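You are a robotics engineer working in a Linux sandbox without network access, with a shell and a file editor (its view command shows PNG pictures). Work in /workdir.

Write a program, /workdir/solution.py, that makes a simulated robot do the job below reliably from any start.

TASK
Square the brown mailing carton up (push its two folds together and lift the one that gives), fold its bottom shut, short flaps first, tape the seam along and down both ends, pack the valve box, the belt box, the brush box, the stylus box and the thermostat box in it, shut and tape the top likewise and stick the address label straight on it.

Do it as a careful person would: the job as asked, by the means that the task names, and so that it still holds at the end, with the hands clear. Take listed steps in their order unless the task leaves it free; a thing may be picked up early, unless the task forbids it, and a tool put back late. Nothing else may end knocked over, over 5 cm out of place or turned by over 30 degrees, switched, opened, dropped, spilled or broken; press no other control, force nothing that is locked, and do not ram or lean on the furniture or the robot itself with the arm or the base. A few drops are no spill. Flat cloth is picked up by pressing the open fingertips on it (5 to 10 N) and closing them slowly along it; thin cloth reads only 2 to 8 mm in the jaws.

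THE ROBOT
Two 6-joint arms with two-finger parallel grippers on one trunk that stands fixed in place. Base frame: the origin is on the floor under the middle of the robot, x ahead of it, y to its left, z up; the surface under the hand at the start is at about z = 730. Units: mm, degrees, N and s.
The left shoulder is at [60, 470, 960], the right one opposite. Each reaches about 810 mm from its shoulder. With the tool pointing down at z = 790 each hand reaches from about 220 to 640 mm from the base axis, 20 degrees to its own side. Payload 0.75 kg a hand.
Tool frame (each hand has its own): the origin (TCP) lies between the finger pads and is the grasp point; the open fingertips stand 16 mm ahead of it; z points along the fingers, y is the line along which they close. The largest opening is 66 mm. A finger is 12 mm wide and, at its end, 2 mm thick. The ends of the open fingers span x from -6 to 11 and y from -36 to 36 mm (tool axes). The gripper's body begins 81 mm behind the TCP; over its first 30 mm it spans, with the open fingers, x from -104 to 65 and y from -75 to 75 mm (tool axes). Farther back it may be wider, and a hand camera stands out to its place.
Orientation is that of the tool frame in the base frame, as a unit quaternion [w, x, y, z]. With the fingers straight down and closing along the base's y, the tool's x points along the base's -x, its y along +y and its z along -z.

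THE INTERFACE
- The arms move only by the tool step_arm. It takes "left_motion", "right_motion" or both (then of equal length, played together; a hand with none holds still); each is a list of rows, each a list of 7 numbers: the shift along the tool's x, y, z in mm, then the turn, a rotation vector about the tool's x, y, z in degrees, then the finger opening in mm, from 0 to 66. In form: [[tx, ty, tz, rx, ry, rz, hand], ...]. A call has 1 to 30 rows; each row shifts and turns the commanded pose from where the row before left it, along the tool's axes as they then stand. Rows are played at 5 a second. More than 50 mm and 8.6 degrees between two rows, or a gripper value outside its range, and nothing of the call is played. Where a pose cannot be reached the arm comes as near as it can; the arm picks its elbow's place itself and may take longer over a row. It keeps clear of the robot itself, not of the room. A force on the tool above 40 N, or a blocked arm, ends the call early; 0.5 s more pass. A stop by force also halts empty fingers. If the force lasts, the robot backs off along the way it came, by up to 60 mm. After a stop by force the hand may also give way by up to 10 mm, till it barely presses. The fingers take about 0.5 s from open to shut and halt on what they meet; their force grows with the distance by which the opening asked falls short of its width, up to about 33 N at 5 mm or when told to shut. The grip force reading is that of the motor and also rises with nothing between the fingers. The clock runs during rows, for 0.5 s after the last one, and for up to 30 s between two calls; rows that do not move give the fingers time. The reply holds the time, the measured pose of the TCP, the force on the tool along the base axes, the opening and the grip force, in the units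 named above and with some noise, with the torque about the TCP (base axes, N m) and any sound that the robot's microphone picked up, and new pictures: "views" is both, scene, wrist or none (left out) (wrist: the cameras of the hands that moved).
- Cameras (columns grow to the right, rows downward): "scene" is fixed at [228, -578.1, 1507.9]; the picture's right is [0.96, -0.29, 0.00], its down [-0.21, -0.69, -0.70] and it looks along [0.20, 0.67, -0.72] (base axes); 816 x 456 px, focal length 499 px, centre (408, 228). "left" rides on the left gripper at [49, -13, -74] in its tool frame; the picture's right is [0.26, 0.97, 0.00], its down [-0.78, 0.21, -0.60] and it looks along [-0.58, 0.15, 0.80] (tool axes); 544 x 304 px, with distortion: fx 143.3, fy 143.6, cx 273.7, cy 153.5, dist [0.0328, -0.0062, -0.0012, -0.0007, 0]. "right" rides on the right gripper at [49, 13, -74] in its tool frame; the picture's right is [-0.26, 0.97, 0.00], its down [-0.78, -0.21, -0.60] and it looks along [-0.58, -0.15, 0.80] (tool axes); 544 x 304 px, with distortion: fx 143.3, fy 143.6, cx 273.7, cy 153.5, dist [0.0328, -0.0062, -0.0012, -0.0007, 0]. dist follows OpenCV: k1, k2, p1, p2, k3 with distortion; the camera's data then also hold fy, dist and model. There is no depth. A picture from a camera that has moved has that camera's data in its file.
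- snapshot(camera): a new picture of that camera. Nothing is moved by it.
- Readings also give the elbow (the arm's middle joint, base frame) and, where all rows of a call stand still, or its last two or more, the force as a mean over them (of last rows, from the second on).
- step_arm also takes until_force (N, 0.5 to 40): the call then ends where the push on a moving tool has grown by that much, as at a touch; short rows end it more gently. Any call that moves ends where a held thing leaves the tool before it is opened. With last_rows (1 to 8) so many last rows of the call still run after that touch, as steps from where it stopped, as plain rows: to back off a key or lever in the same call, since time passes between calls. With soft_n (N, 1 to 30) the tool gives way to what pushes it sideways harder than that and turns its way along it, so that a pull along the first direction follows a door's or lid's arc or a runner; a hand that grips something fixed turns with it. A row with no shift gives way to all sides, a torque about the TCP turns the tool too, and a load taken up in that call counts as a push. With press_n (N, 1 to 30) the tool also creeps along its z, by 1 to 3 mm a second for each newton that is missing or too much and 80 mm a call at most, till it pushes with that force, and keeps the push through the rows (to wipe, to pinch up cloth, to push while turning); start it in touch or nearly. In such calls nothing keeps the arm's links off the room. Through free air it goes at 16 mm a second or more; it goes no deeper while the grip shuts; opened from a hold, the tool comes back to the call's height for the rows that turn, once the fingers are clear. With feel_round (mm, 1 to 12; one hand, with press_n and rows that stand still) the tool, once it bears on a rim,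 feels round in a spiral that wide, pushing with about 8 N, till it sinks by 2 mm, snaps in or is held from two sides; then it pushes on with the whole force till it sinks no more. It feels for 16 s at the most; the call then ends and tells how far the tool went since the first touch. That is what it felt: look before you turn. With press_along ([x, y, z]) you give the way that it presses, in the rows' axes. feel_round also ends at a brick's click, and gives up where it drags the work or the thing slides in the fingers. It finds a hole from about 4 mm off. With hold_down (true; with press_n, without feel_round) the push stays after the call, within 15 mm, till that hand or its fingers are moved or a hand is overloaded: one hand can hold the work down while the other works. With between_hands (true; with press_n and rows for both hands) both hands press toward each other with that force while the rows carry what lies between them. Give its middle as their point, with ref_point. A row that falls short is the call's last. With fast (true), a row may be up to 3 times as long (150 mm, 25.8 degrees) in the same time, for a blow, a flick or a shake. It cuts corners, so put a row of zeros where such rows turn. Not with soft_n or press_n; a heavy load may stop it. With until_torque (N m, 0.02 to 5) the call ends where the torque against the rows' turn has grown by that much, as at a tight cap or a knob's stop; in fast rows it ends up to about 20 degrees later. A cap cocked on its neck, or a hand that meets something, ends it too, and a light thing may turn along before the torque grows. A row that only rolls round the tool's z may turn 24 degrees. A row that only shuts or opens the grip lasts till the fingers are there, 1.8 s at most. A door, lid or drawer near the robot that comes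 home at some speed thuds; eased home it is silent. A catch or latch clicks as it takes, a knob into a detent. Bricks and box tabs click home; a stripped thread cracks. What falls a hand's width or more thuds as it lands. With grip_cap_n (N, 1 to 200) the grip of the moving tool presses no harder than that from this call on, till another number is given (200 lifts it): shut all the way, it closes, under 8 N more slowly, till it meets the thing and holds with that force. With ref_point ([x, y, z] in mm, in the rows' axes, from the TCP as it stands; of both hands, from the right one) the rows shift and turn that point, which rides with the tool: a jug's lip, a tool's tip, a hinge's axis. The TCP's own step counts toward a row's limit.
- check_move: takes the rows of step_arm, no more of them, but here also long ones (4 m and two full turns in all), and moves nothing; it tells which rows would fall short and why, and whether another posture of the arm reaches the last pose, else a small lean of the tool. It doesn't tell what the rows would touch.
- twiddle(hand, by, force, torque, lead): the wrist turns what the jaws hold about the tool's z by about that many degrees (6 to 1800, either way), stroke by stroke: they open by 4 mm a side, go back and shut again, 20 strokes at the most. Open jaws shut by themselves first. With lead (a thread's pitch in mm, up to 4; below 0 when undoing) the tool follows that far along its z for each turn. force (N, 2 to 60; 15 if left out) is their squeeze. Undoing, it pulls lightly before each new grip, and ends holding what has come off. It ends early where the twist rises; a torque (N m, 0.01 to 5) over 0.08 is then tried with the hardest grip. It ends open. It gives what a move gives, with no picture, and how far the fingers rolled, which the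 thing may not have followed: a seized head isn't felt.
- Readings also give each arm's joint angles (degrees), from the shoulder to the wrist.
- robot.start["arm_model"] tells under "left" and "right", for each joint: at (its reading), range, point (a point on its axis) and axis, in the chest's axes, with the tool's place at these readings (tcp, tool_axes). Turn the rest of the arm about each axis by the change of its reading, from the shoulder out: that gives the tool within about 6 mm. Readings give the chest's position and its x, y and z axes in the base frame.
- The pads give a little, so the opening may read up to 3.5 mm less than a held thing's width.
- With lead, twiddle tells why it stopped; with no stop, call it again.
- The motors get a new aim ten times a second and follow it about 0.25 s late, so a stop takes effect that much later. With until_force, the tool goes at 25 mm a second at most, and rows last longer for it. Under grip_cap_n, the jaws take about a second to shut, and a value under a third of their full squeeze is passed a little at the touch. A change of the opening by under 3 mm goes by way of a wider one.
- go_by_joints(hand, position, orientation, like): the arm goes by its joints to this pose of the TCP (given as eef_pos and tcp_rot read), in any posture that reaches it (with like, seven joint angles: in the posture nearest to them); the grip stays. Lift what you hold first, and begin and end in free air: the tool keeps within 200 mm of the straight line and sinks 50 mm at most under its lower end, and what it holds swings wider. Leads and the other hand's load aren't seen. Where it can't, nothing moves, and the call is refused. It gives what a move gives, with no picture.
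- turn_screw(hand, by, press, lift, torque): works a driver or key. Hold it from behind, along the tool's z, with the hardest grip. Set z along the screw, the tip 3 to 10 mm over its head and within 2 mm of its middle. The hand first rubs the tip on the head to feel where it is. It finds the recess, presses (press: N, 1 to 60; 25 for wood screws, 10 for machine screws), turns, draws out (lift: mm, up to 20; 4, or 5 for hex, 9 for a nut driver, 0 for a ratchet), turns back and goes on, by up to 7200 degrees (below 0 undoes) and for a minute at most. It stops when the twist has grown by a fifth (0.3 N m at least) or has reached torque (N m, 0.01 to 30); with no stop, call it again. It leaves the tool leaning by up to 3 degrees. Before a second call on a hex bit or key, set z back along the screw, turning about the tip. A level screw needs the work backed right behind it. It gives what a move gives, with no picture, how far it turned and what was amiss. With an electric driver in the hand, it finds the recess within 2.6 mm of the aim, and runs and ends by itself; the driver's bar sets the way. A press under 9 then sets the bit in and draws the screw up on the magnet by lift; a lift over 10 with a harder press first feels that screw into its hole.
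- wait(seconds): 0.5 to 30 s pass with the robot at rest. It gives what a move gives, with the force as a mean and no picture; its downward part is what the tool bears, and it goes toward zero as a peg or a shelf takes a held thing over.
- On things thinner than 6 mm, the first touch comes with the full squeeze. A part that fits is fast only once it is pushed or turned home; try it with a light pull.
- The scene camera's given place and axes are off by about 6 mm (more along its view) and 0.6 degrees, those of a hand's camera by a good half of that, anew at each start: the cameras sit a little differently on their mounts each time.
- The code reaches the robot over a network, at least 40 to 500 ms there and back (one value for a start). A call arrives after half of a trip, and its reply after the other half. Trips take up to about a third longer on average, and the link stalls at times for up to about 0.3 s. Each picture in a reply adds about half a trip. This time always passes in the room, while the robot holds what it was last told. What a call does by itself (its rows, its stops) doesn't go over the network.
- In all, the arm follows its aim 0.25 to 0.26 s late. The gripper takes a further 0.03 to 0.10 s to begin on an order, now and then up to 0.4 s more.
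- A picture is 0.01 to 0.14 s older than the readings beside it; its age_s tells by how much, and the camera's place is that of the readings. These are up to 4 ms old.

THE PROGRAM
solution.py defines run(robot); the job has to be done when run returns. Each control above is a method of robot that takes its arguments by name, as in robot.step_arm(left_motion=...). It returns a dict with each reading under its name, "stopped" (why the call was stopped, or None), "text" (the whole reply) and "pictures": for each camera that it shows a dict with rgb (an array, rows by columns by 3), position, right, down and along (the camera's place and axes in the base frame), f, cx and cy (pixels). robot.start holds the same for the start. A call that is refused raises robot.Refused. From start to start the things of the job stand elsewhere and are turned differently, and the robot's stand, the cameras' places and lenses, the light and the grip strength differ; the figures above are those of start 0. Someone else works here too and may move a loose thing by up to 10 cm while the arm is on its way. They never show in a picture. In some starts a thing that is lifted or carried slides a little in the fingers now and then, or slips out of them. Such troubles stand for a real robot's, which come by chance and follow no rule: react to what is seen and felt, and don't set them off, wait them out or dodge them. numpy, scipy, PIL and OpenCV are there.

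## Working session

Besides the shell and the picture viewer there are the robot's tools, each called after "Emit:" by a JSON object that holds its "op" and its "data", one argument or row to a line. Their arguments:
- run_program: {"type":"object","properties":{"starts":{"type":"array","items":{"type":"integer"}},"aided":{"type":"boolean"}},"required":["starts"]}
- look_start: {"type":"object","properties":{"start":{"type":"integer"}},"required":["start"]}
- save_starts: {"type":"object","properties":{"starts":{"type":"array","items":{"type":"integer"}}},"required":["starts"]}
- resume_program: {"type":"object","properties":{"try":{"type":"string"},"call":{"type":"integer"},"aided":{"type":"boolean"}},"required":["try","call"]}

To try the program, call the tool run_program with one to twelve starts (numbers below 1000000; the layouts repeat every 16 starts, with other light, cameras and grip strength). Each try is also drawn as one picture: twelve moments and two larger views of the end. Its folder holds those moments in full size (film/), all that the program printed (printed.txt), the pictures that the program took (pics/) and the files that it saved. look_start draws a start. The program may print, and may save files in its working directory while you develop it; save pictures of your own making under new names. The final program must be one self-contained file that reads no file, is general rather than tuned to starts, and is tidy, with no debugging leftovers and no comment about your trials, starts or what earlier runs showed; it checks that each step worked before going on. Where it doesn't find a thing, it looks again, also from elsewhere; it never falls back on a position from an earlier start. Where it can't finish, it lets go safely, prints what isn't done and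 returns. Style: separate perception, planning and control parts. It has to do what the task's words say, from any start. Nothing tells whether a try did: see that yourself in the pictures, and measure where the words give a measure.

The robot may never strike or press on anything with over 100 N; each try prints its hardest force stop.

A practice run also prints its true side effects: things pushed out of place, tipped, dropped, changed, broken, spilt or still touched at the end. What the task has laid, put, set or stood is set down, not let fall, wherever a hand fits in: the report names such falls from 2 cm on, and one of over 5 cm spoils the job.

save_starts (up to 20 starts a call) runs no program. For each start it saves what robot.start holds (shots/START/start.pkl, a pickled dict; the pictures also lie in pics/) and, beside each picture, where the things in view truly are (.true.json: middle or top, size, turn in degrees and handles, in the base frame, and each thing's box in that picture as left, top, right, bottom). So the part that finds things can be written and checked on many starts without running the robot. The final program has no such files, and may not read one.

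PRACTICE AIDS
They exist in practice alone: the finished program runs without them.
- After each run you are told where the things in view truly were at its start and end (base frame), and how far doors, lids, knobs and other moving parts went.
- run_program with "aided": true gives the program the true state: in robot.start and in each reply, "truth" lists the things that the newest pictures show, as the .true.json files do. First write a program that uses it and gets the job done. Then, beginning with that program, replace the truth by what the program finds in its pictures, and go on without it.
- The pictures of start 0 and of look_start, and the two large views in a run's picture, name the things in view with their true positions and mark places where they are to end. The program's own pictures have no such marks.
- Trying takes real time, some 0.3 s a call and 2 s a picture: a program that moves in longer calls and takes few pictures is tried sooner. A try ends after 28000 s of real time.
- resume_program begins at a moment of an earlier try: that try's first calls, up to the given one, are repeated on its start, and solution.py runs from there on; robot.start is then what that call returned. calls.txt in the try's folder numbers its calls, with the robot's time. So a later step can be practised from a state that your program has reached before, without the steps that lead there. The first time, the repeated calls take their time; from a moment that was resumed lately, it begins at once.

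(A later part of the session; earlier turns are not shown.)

Emit:
{"op": "run_program", "data": {
  "starts": [19,28],
  "aided": true
}}

```text
start 19: the program ran to its end; ended at 284 s after 168 calls; force stops 0; side effects: none; picture: runs/060_start19/film.png
truly, at the start (base frame, mm): brown mailing carton middle [374.0, -16.0, 732.0], turned -67.0 degrees; valve box middle [319.0, 285.0, 758.0], turned -175.0 degrees; brown mailing carton inside top [333.0, -34.0, 813.0], turned -67.0 degrees; belt box middle [299.0, 400.0, 751.0], turned -175.0 degrees; brush box middle [441.0, 300.0, 753.0], turned -175.0 degrees; stylus box middle [398.0, 414.0, 750.0], turned -175.0 degrees; thermostat box middle [483.0, 406.0, 755.0], turned -175.0 degrees; address label middle [550.0, -310.0, 805.0], turned -97.0 degrees; brown mailing carton left wall middle [362.0, 11.0, 738.0], turned to 2.0 degrees (shut 90.0, open 0.0); brown mailing carton left bottom flap middle [282.0, -23.0, 738.0], turned to 0.0 degrees (shut 90.0, open 0.0); brown mailing carton front bottom flap middle [290.0, -52.0, 732.0], turned to 0.0 degrees (shut 90.0, open 0.0); brown mailing carton left top flap middle [442.0, 46.0, 738.0], turned to 0.0 degrees (shut 90.0, open 0.0); brown mailing carton front top flap middle [458.0, 20.0, 732.0], turned to 0.0 degrees (shut 90.0, open 0.0); brown mailing carton back wall middle [437.0, -163.0, 741.0], turned to 178.0 degrees (shut 90.0, open 0.0); brown mailing carton back bottom flap middle [353.0, -199.0, 741.0], turned to 0.0 degrees (shut 90.0, open 0.0); order board middle [391.0, 358.0, 734.0], turned 95.0 degrees
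truly, at the end (base frame, mm): brown mailing carton middle [233.0, 59.0, 861.0], turned -103.0 degrees; brown mailing carton inside top [313.0, 40.0, 906.0], turned -103.0 degrees; belt box middle [299.0, 400.0, 751.0], turned -175.0 degrees; brush box middle [441.0, 300.0, 753.0], turned -175.0 degrees; thermostat box middle [483.0, 406.0, 755.0], turned -175.0 degrees; address label middle [550.0, -310.0, 805.0], turned -97.0 degrees; brown mailing carton right bottom flap middle [289.0, -62.0, 949.0], turned to 0.0 degrees (shut 90.0, open 0.0); brown mailing carton left bottom flap middle [339.0, 155.0, 949.0], turned to 0.0 degrees (shut 90.0, open 0.0); brown mailing carton front bottom flap middle [203.0, 66.0, 939.0], turned to -48.7 degrees (shut 90.0, open 0.0); brown mailing carton right wall middle [289.0, -62.0, 861.0], turned to 94.5 degrees (shut 90.0, open 0.0); brown mailing carton left wall middle [339.0, 155.0, 861.0], turned to 94.5 degrees (shut 90.0, open 0.0); brown mailing carton back bottom flap middle [425.0, 27.0, 939.0], turned to -48.4 degrees (shut 90.0, open 0.0); brown mailing carton back wall middle [395.0, 34.0, 861.0], turned to 85.5 degrees (shut 90.0, open 0.0); brown mailing carton right top flap middle [289.0, -62.0, 774.0], turned to 0.0 degrees (shut 90.0, open 0.0); brown mailing carton left top flap middle [339.0, 155.0, 774.0], turned to 0.0 degrees (shut 90.0, open 0.0); brown mailing carton front top flap middle [234.0, 59.0, 770.0], turned to 1.0 degrees (shut 90.0, open 0.0)
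truly, parts that move: brown mailing carton left wall turns from 90 (shut) to 0 (open) degrees: 2 at the start, 2 to 126.8 on the way, 94.5 at the end; brown mailing carton left bottom flap turns from 90 (shut) to 0 (open) degrees: 0 at the start, 0 to 0 on the way, 0 at the end; brown mailing carton front bottom flap turns from 90 (shut) to 0 (open) degrees: 0 at the start, -88.7 to 0.1 on the way, -48.7 at the end; brown mailing carton left top flap turns from 90 (shut) to 0 (open) degrees: 0 at the start, 0 to 0 on the way, 0 at the end; brown mailing carton front top flap turns from 90 (shut) to 0 (open) degrees: 0 at the start, -0.1 to 1 on the way, 1 at the end; brown mailing carton back wall turns from 90 (shut) to 0 (open) degrees: 178 at the start, 45 to 178 on the way, 85.5 at the end; brown mailing carton back bottom flap turns from 90 (shut) to 0 (open) degrees: 0 at the start, -95.5 to 0 on the way, -48.4 at the end; brown mailing carton right bottom flap turns from 90 (shut) to 0 (open) degrees: -0 at the start, -0 to -0 on the way, 0 at the end
FAILED fold the short bottom flaps Trouble('the carton does not come to its place')

start 28: the program ran to its end; ended at 288 s after 140 calls; force stops 0; side effects: none; picture: runs/060_start28/film.png
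truly, at the start (base frame, mm): brown mailing carton middle [310.0, 18.0, 732.0], turned -94.0 degrees; valve box middle [422.0, 444.0, 758.0], turned 11.0 degrees; brown mailing carton inside top [266.0, 21.0, 813.0], turned -94.0 degrees; belt box middle [453.0, 332.0, 751.0], turned 11.0 degrees; brush box middle [302.0, 418.0, 753.0], turned 11.0 degrees; stylus box middle [356.0, 309.0, 750.0], turned 11.0 degrees; thermostat box middle [270.0, 308.0, 755.0], turned 11.0 degrees; address label middle [492.0, -262.0, 805.0], turned -95.0 degrees; brown mailing carton left wall middle [312.0, 48.0, 738.0], turned to 2.0 degrees (shut 90.0, open 0.0); brown mailing carton left bottom flap middle [225.0, 54.0, 738.0], turned to 0.0 degrees (shut 90.0, open 0.0); brown mailing carton front bottom flap middle [219.0, 24.0, 732.0], turned to 0.0 degrees (shut 90.0, open 0.0); brown mailing carton left top flap middle [399.0, 43.0, 738.0], turned to 0.0 degrees (shut 90.0, open 0.0); brown mailing carton front top flap middle [401.0, 12.0, 732.0], turned to 0.0 degrees (shut 90.0, open 0.0); brown mailing carton back wall middle [300.0, -141.0, 741.0], turned to 178.0 degrees (shut 90.0, open 0.0); order board middle [357.0, 365.0, 734.0], turned -79.0 degrees; brown mailing carton back bottom flap middle [209.0, -135.0, 741.0], turned to 0.0 degrees (shut 90.0, open 0.0)
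truly, at the end (base frame, mm): brown mailing carton middle [225.0, 79.0, 861.0], turned -108.0 degrees; valve box middle [422.0, 444.0, 758.0], turned 11.0 degrees; brown mailing carton inside top [303.0, 54.0, 906.0], turned -108.0 degrees; belt box middle [453.0, 332.0, 751.0], turned 11.0 degrees; brush box middle [302.0, 418.0, 753.0], turned 11.0 degrees; stylus box middle [356.0, 309.0, 750.0], turned 11.0 degrees; address label middle [492.0, -262.0, 805.0], turned -95.0 degrees; brown mailing carton right bottom flap middle [272.0, -39.0, 949.0], turned to 0.0 degrees (shut 90.0, open 0.0); brown mailing carton left bottom flap middle [340.0, 174.0, 949.0], turned to 0.0 degrees (shut 90.0, open 0.0); brown mailing carton front bottom flap middle [196.0, 89.0, 939.0], turned to -48.6 degrees (shut 90.0, open 0.0); brown mailing carton right wall middle [272.0, -39.0, 861.0], turned to 99.8 degrees (shut 90.0, open 0.0); brown mailing carton left wall middle [340.0, 174.0, 861.0], turned to 99.8 degrees (shut 90.0, open 0.0); brown mailing carton back bottom flap middle [418.0, 46.0, 937.0], turned to -52.7 degrees (shut 90.0, open 0.0); brown mailing carton back wall middle [387.0, 56.0, 861.0], turned to 80.2 degrees (shut 90.0, open 0.0); brown mailing carton right top flap middle [272.0, -39.0, 774.0], turned to 0.0 degrees (shut 90.0, open 0.0); brown mailing carton left top flap middle [340.0, 174.0, 774.0], turned to 0.0 degrees (shut 90.0, open 0.0)
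truly, parts that move: brown mailing carton left wall turns from 90 (shut) to 0 (open) degrees: 2 at the start, 2 to 118.6 on the way, 99.8 at the end; brown mailing carton left bottom flap turns from 90 (shut) to 0 (open) degrees: 0 at the start, 0 to 0 on the way, 0 at the end; brown mailing carton front bottom flap turns from 90 (shut) to 0 (open) degrees: 0 at the start, -87.6 to 0.2 on the way, -48.6 at the end; brown mailing carton left top flap turns from 90 (shut) to 0 (open) degrees: 0 at the start, 0 to 0 on the way, 0 at the end; brown mailing carton front top flap turns from 90 (shut) to 0 (open) degrees: 0 at the start, 0 to 0.7 on the way, 0.7 at the end; brown mailing carton back wall turns from 90 (shut) to 0 (open) degrees: 178 at the start, 45 to 178 on the way, 80.2 at the end; brown mailing carton back bottom flap turns from 90 (shut) to 0 (open) degrees: 0 at the start, -94.5 to 0 on the way, -52.7 at the end; brown mailing carton right bottom flap turns from 90 (shut) to 0 (open) degrees: -0 at the start, -0 to -0 on the way, 0 at the end
FAILED fold the short bottom flaps Trouble('the carton does not come to its place')
```

```bash
cd /workdir; cat runs/060_start19/dev.txt runs/060_start28/dev.txt | cut -c1-170 | grep -v 'FLAT\|touch\|lift\|-- up\|bent'
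```

```text
STEP 0 find the things call 0 t=0
STEP 1 square the carton up call 35 t=59
  100 carton (362,9,-90.2) 0 0.90 188 guess (360,5,-91.1) true (364,10,-91.0) -1
STEP 2 stand it on its top flaps call 100 t=154
  113 carton (358,46,-83.0) -1 4 0 0.95 205 guess (360,47,-82.2) true (360,46,-83.0) -0 0 0 0 0
STEP 3 spread the long bottom flaps call 113 t=183
  117 -- flared l dp [ -7. -12.   4.] F [-1. -3.  8.] 0.0 r dp [ 9. -2.  6.] F [2. 0. 7.] 0.1
  123 carton (361,42,-87.1) -5 -52 -48 0.81 186 guess (358,46,-83.0) true (361,45,-87.0) -5 0 0 -50 -54
STEP 4 fold the short bottom flaps call 123 t=206
  137 carton (307,46,-106.2) -7 -52 -41 0.80 145 guess (360,47,-82.2) true (308,48,-106.0) -8 0 0 -49 -53
  152 carton (313,45,-104.6) -7 -52 -41 0.83 158 guess (360,47,-82.2) true (313,46,-105.0) -8 0 0 -49 -50
  166 carton (313,45,-102.8) -3 -52 -41 0.81 157 guess (360,47,-82.2) true (314,47,-103.0) -4 0 0 -49 -48
Trouble with "fold the short bottom flaps": the carton does not come to its place
FAILED Trouble('the carton does not come to its place') ['attempt:196', 'fold_short:132', 'bring:124']
STEP 0 find the things call 0 t=0
STEP 1 square the carton up call 35 t=67
  72 carton (358,64,-96.0) -1 0.89 180 guess (355,61,-97.0) true (363,65,-97.0) -1
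STEP 2 stand it on its top flaps call 72 t=139
  85 carton (347,63,-88.6) 2 -4 0 0.89 191 guess (347,63,-88.8) true (351,62,-89.0) 0 0 0 0 0
STEP 3 spread the long bottom flaps call 85 t=172
  89 -- flared l dp [ -9. -13.   4.] F [-2. -3.  8.] 0.0 r dp [14. -0.  6.] F [3. 2. 7.] 0.0
  95 carton (347,60,-95.4) -6 -52 -41 0.83 192 guess (347,63,-88.6) true (350,62,-95.0) -7 0 0 -49 -53
STEP 4 fold the short bottom flaps call 95 t=197
  110 carton (302,65,-108.3) -7 -52 -44 0.82 165 guess (347,63,-88.8) true (304,67,-108.0) -9 0 0 -49 -53
  124 carton (299,61,-108.6) -10 -52 -56 0.89 185 guess (347,63,-88.8) true (303,64,-108.0) -10 0 0 -49 -53
  138 carton (303,66,-108.2) -8 -52 -44 0.86 176 guess (347,63,-88.8) true (306,67,-108.0) -10 0 0 -49 -53
Trouble with "fold the short bottom flaps": the carton does not come to its place
FAILED Trouble('the carton does not come to its place') ['attempt:196', 'fold_short:132', 'bring:124']
```

View /workdir/runs/060_start28/film.png

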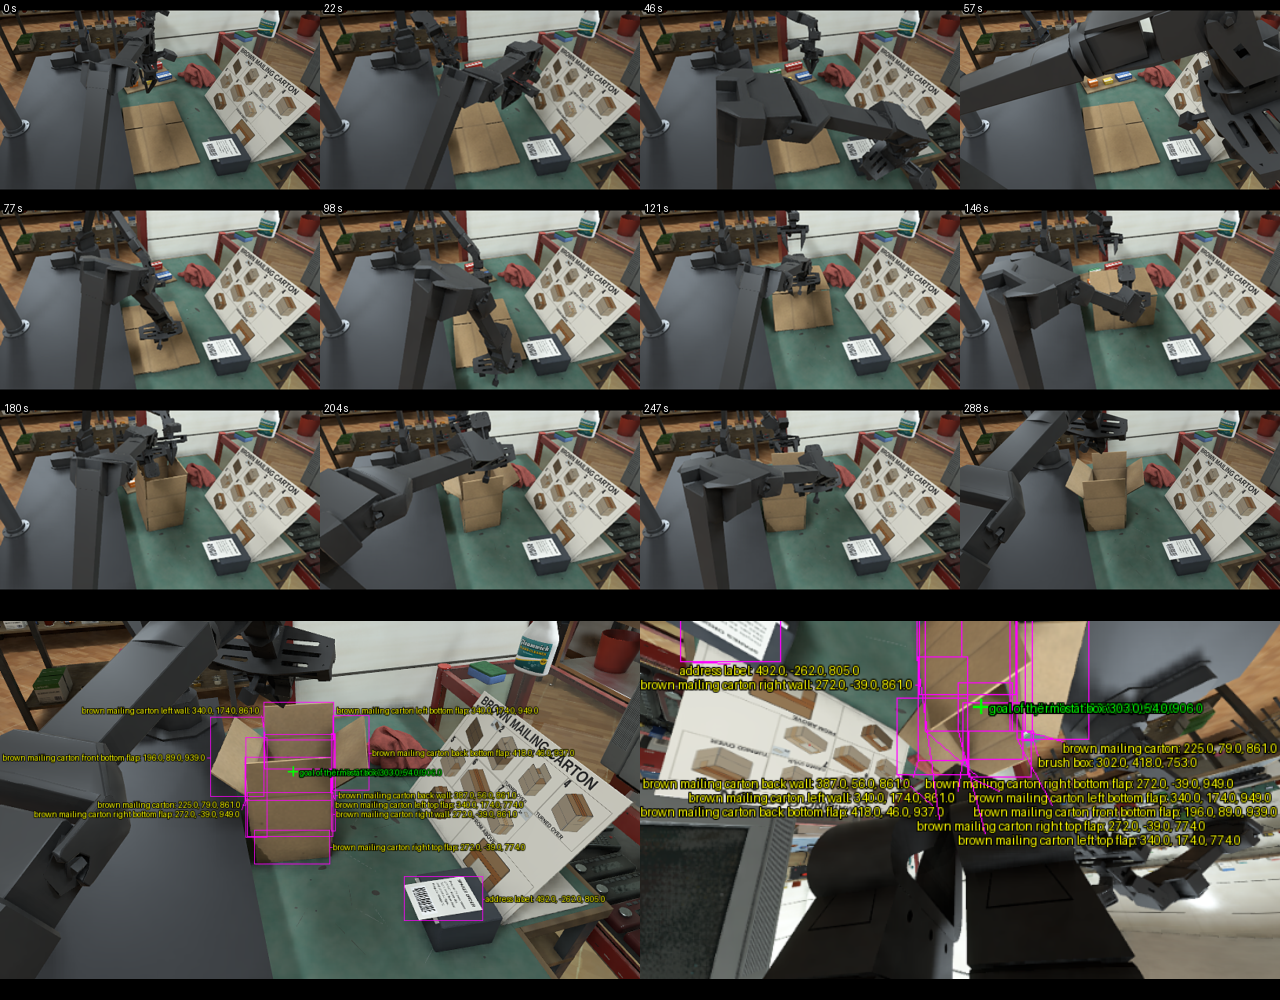

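```bash
cd /workdir; ls; wc -l src/*.py dev/full.py; cat src/e_job.py
```

```text
crop.py
dev
last.sh
mont.py
ov.py
pics
rep.sh
runs
shots
solution.py
src
start0
viz
  133 src/a_geometry.py
  218 src/b_control.py
  275 src/c1_vision.py
  125 src/c2_eyes.py
  129 src/d1_layout.py
  500 src/d2_moves.py
  201 src/e_job.py
   80 dev/full.py
 1661 total
# ======================================================================================
# The job: each step looks, acts and checks; one that fails is begun again from a new look
# ======================================================================================

# Joint angles (left, right) from which the hand cameras see the whole table, spread so that they show the joints' offsets.
SURVEY = [((-9, 11, 129, 89, -40, -38), (53, -3, 123, 52, 31, 21)), ((-7, 15, 105, -28, 72, -33), (61, 16, 99, -17, 64, -82)),
          ((-69, 8, 108, 20, 47, -105), (40, 38, 59, 9, 109, 12)), ((-65, 2, 128, 62, 40, 90), (45, -1, 111, -11, 95, 73)),
          ((-58, 18, 99, 16, 106, 66), (19, 2, 135, -84, -27, 46)), ((-40, 29, 77, -17, 68, 136), (3, 12, 107, 20, 68, 58)),
          ((-25, 0, 100, 0, 80, 0), (5, 0, 100, 0, 80, 0))]
VIEWPOINTS = [(0, 320, 57), (20, 280, 68), (-15, 360, 50)]      # aside, distance, pitch
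RAISED = dict(left=0, right=0, near=0, far=0)


class Displaced(Trouble):
    """A thing is no longer where it was seen."""


class Job:
    def __init__(self, robot):
        self.body = Body(robot)
        self.eyes = Eyes(self.body)
        self.room = Room({})
        self.moves = Moves(self.body, self.room)
        self.carton, self.form = None, {}

    # ---- looking ----

    def survey(self):
        body, views = self.body, []
        for hand in SIDE:
            body.anchor(hand)
        for shift in np.zeros(6), vec(6, -6, 0, 0, 8, 15):
            for left, right in SURVEY:
                body.swing(0, left=left + shift, right=right + shift)
                body.wait(0.5)
                views += self.eyes.shoot('left', 'right')
            body.swing(**PARK)
            views += self.eyes.shoot('scene')
            things = self.eyes.calibrate(views)
            if things:
                break
        else:
            raise Trouble('not all things of the job are to be seen')
        for hand in SIDE:
            body.arms[hand].offset = self.eyes.rigs[hand][:6].copy()
            body.anchor(hand)
        self.room.things, self.carton = things, things[FLAT]

    def expect(self, place=None, **angles):
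        """Notes where the carton should be now, and which of its angles should have changed."""
        self.carton, self.form = place or self.carton, {**self.form, **angles}
        shape = carton_shape(self.form)
        self.room.carton = (self.carton, shape.low, shape.high)

    def see_carton(self, place=None, **angles):
        """Finds the carton, from ever new viewpoints, and gives the angles that it is seen to have."""
        self.expect(place, **angles)
        height = self.room.carton[2][2]
        for k, viewpoint in enumerate(VIEWPOINTS):
            self.moves.gaze(*viewpoint, **{hand: self.carton.point(60 * end, 0, 0.6 * height) for hand, end in HANDS.items()})
            seen = self.eyes.carton(self.eyes.shoot('left', 'right'), self.form, self.carton, 60 + 50 * k, 20 + 12 * k)
            if seen:
                self.expect(seen[0], **{k: v for k, v in seen[1].items() if k == 'skew'})
                return seen[1]
        raise Trouble('the carton is not to be seen as it should be')

    def see(self, hand, shape, reach=120, turn=45):
        """Finds a thing anew with one hand's camera."""
        guess = self.room.things[shape]
        for viewpoint in VIEWPOINTS:
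            self.moves.gaze(*viewpoint, **{hand: guess.origin})
            place = self.eyes.find(self.eyes.shoot(hand), shape, guess, reach, turn)
            if place:
                self.room.things[shape] = place
                return place
        raise Trouble('it is not to be seen')

    def last_look(self, shape, place, *cameras):
        """Just before a first touch: the thing's place as seen from close by, if it still is about where it was."""
        seen = self.eyes.confirm(self.eyes.shoot(*cameras), shape, place)
        if seen is None:
            raise Displaced('it has been moved')
        return seen

    @property
    def rim(self):
        return self.carton.shifted(0, 0, self.form['rim'])

    @property
    def upright(self):
        return self.form['rim'] == FOOT_RIM

    # ---- the steps ----

    def square(self):
        def check():
            self.last_look(FLAT, self.carton, 'left', 'right')

        self.see_carton()
        spot = self.room.choose(SQUARING)
        for _ in range(3):
            if self.room.shortfall(SQUARING, self.carton, spot) < 11:
                break
            self.moves.slide_flat(self.carton, spot, check)
            self.see_carton(spot)
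        if self.room.shortfall(SQUARING, self.carton, spot) > 18:
            raise Trouble('the flat carton does not come to a free place')
        self.moves.square_up(self.carton, check)
        self.see_carton(self.carton.shifted(-110, 0, 0), skew=0)

    def stand(self):
        goal = self.room.choose(PACKING)
        self.moves.stand_on_head(self.carton, goal)
        self.see_carton(goal, rim=HEAD_RIM, skew=0, **RAISED)

    def bring(self, station):
        """Moves the standing carton to where the next work can be done, which also squares it."""
        goal = self.room.choose(station)
        for slack in 1, 1.5, 2.5:
            if self.room.shortfall(station, self.carton, goal) < 10 * slack and abs(self.form['skew']) < 5 * slack:
                return
            self.moves.carry(self.carton, goal, self.upright)
            self.see_carton(goal, skew=0)
        raise Trouble('the carton does not come to its place')

    def flare(self):
        self.bring(PACKING)
        self.moves.flare_long_flaps(self.rim)
        self.see_carton(near=-52, far=-52)

    def fold_short(self):
        self.bring(PACKING)
        self.moves.fold_short_flaps(self.rim, self.upright)
        self.see_carton(left=90, right=90)

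    def fold_long(self):
        self.bring(PACKING)
        self.moves.fold_long_flaps(self.rim, self.upright)
        self.see_carton(near=51, far=51)

    def tape(self):
        self.bring(TAPING)
        self.moves.hold_shut(self.rim)
        self.moves.mark('held')
        self.expect(near=90, far=90)
        gun = self.see('right', GUN)
        self.moves.take_gun(gun, lambda: self.last_look(GUN, gun, 'right'))
        whole = self.moves.tape(self.rim)
        print('tape whole', whole)
        self.moves.park('left')
        self.moves.put_gun_back()
        self.see_carton()
        self.moves.face_ends(self.rim)
        self.eyes.shoot('left', 'right')

    def turn_over(self):
        goal = self.room.choose(PACKING)
        self.moves.turn_over(self.carton, goal)
        self.see_carton(goal, rim=FOOT_RIM, skew=0, **RAISED)

    def pack(self, name):
        shape, size = BOX_SHAPES[name], BOXES[name]
        self.bring(PACKING)
        box = self.see('left', shape)
        width = self.moves.pick(name, box, size, lambda place: self.last_look(shape, place, 'left'))
        if not -4.5 < width - size[1] < 2:
            raise Trouble('the box is not in the fingers')
        del self.room.things[shape]
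        self.moves.stow(name, size, self.carton)

    def label(self):
        self.bring(PACKING)
        label = self.see('right', LABEL)
        self.moves.take_label(label, lambda: self.eyes.confirm(self.eyes.shoot('right'), LABEL, label))
        self.moves.lay_label(self.rim.shifted(0, -41, 1.5))
        self.see_carton()
        self.moves.rub_label(self.rim.shifted(0, -41, 1.5))
        self.see_carton()

    def steps(self):
        def shutting(side):
            return [(f'fold the short {side} flaps', self.fold_short), (f'fold the long {side} flaps', self.fold_long),
                    (f'tape the {side}', self.tape)]

        return [('find the things', self.survey), ('square the carton up', self.square), ('stand it on its top flaps', self.stand),
                ('spread the long bottom flaps', self.flare), *shutting('bottom'),
                ('turn the carton over', self.turn_over), ('spread the long top flaps', self.flare),
                *((f'pack the {name} box', lambda name=name: self.pack(name)) for name in BOXES),
                ('look', self.see_carton), *shutting('top'), ('stick the label on', self.label), ('clear the hands', self.moves.park)]

    # ---- running the steps ----

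    def attempt(self, name, step, tries=3):
        for left in range(tries, 0, -1):
            try:
                return step()
            except (Trouble, self.body.robot.Refused) as trouble:
                print(f'Trouble with "{name}": {trouble}')
                self.moves.withdraw()
                if left == 1 or not isinstance(trouble, Displaced):
                    raise
```

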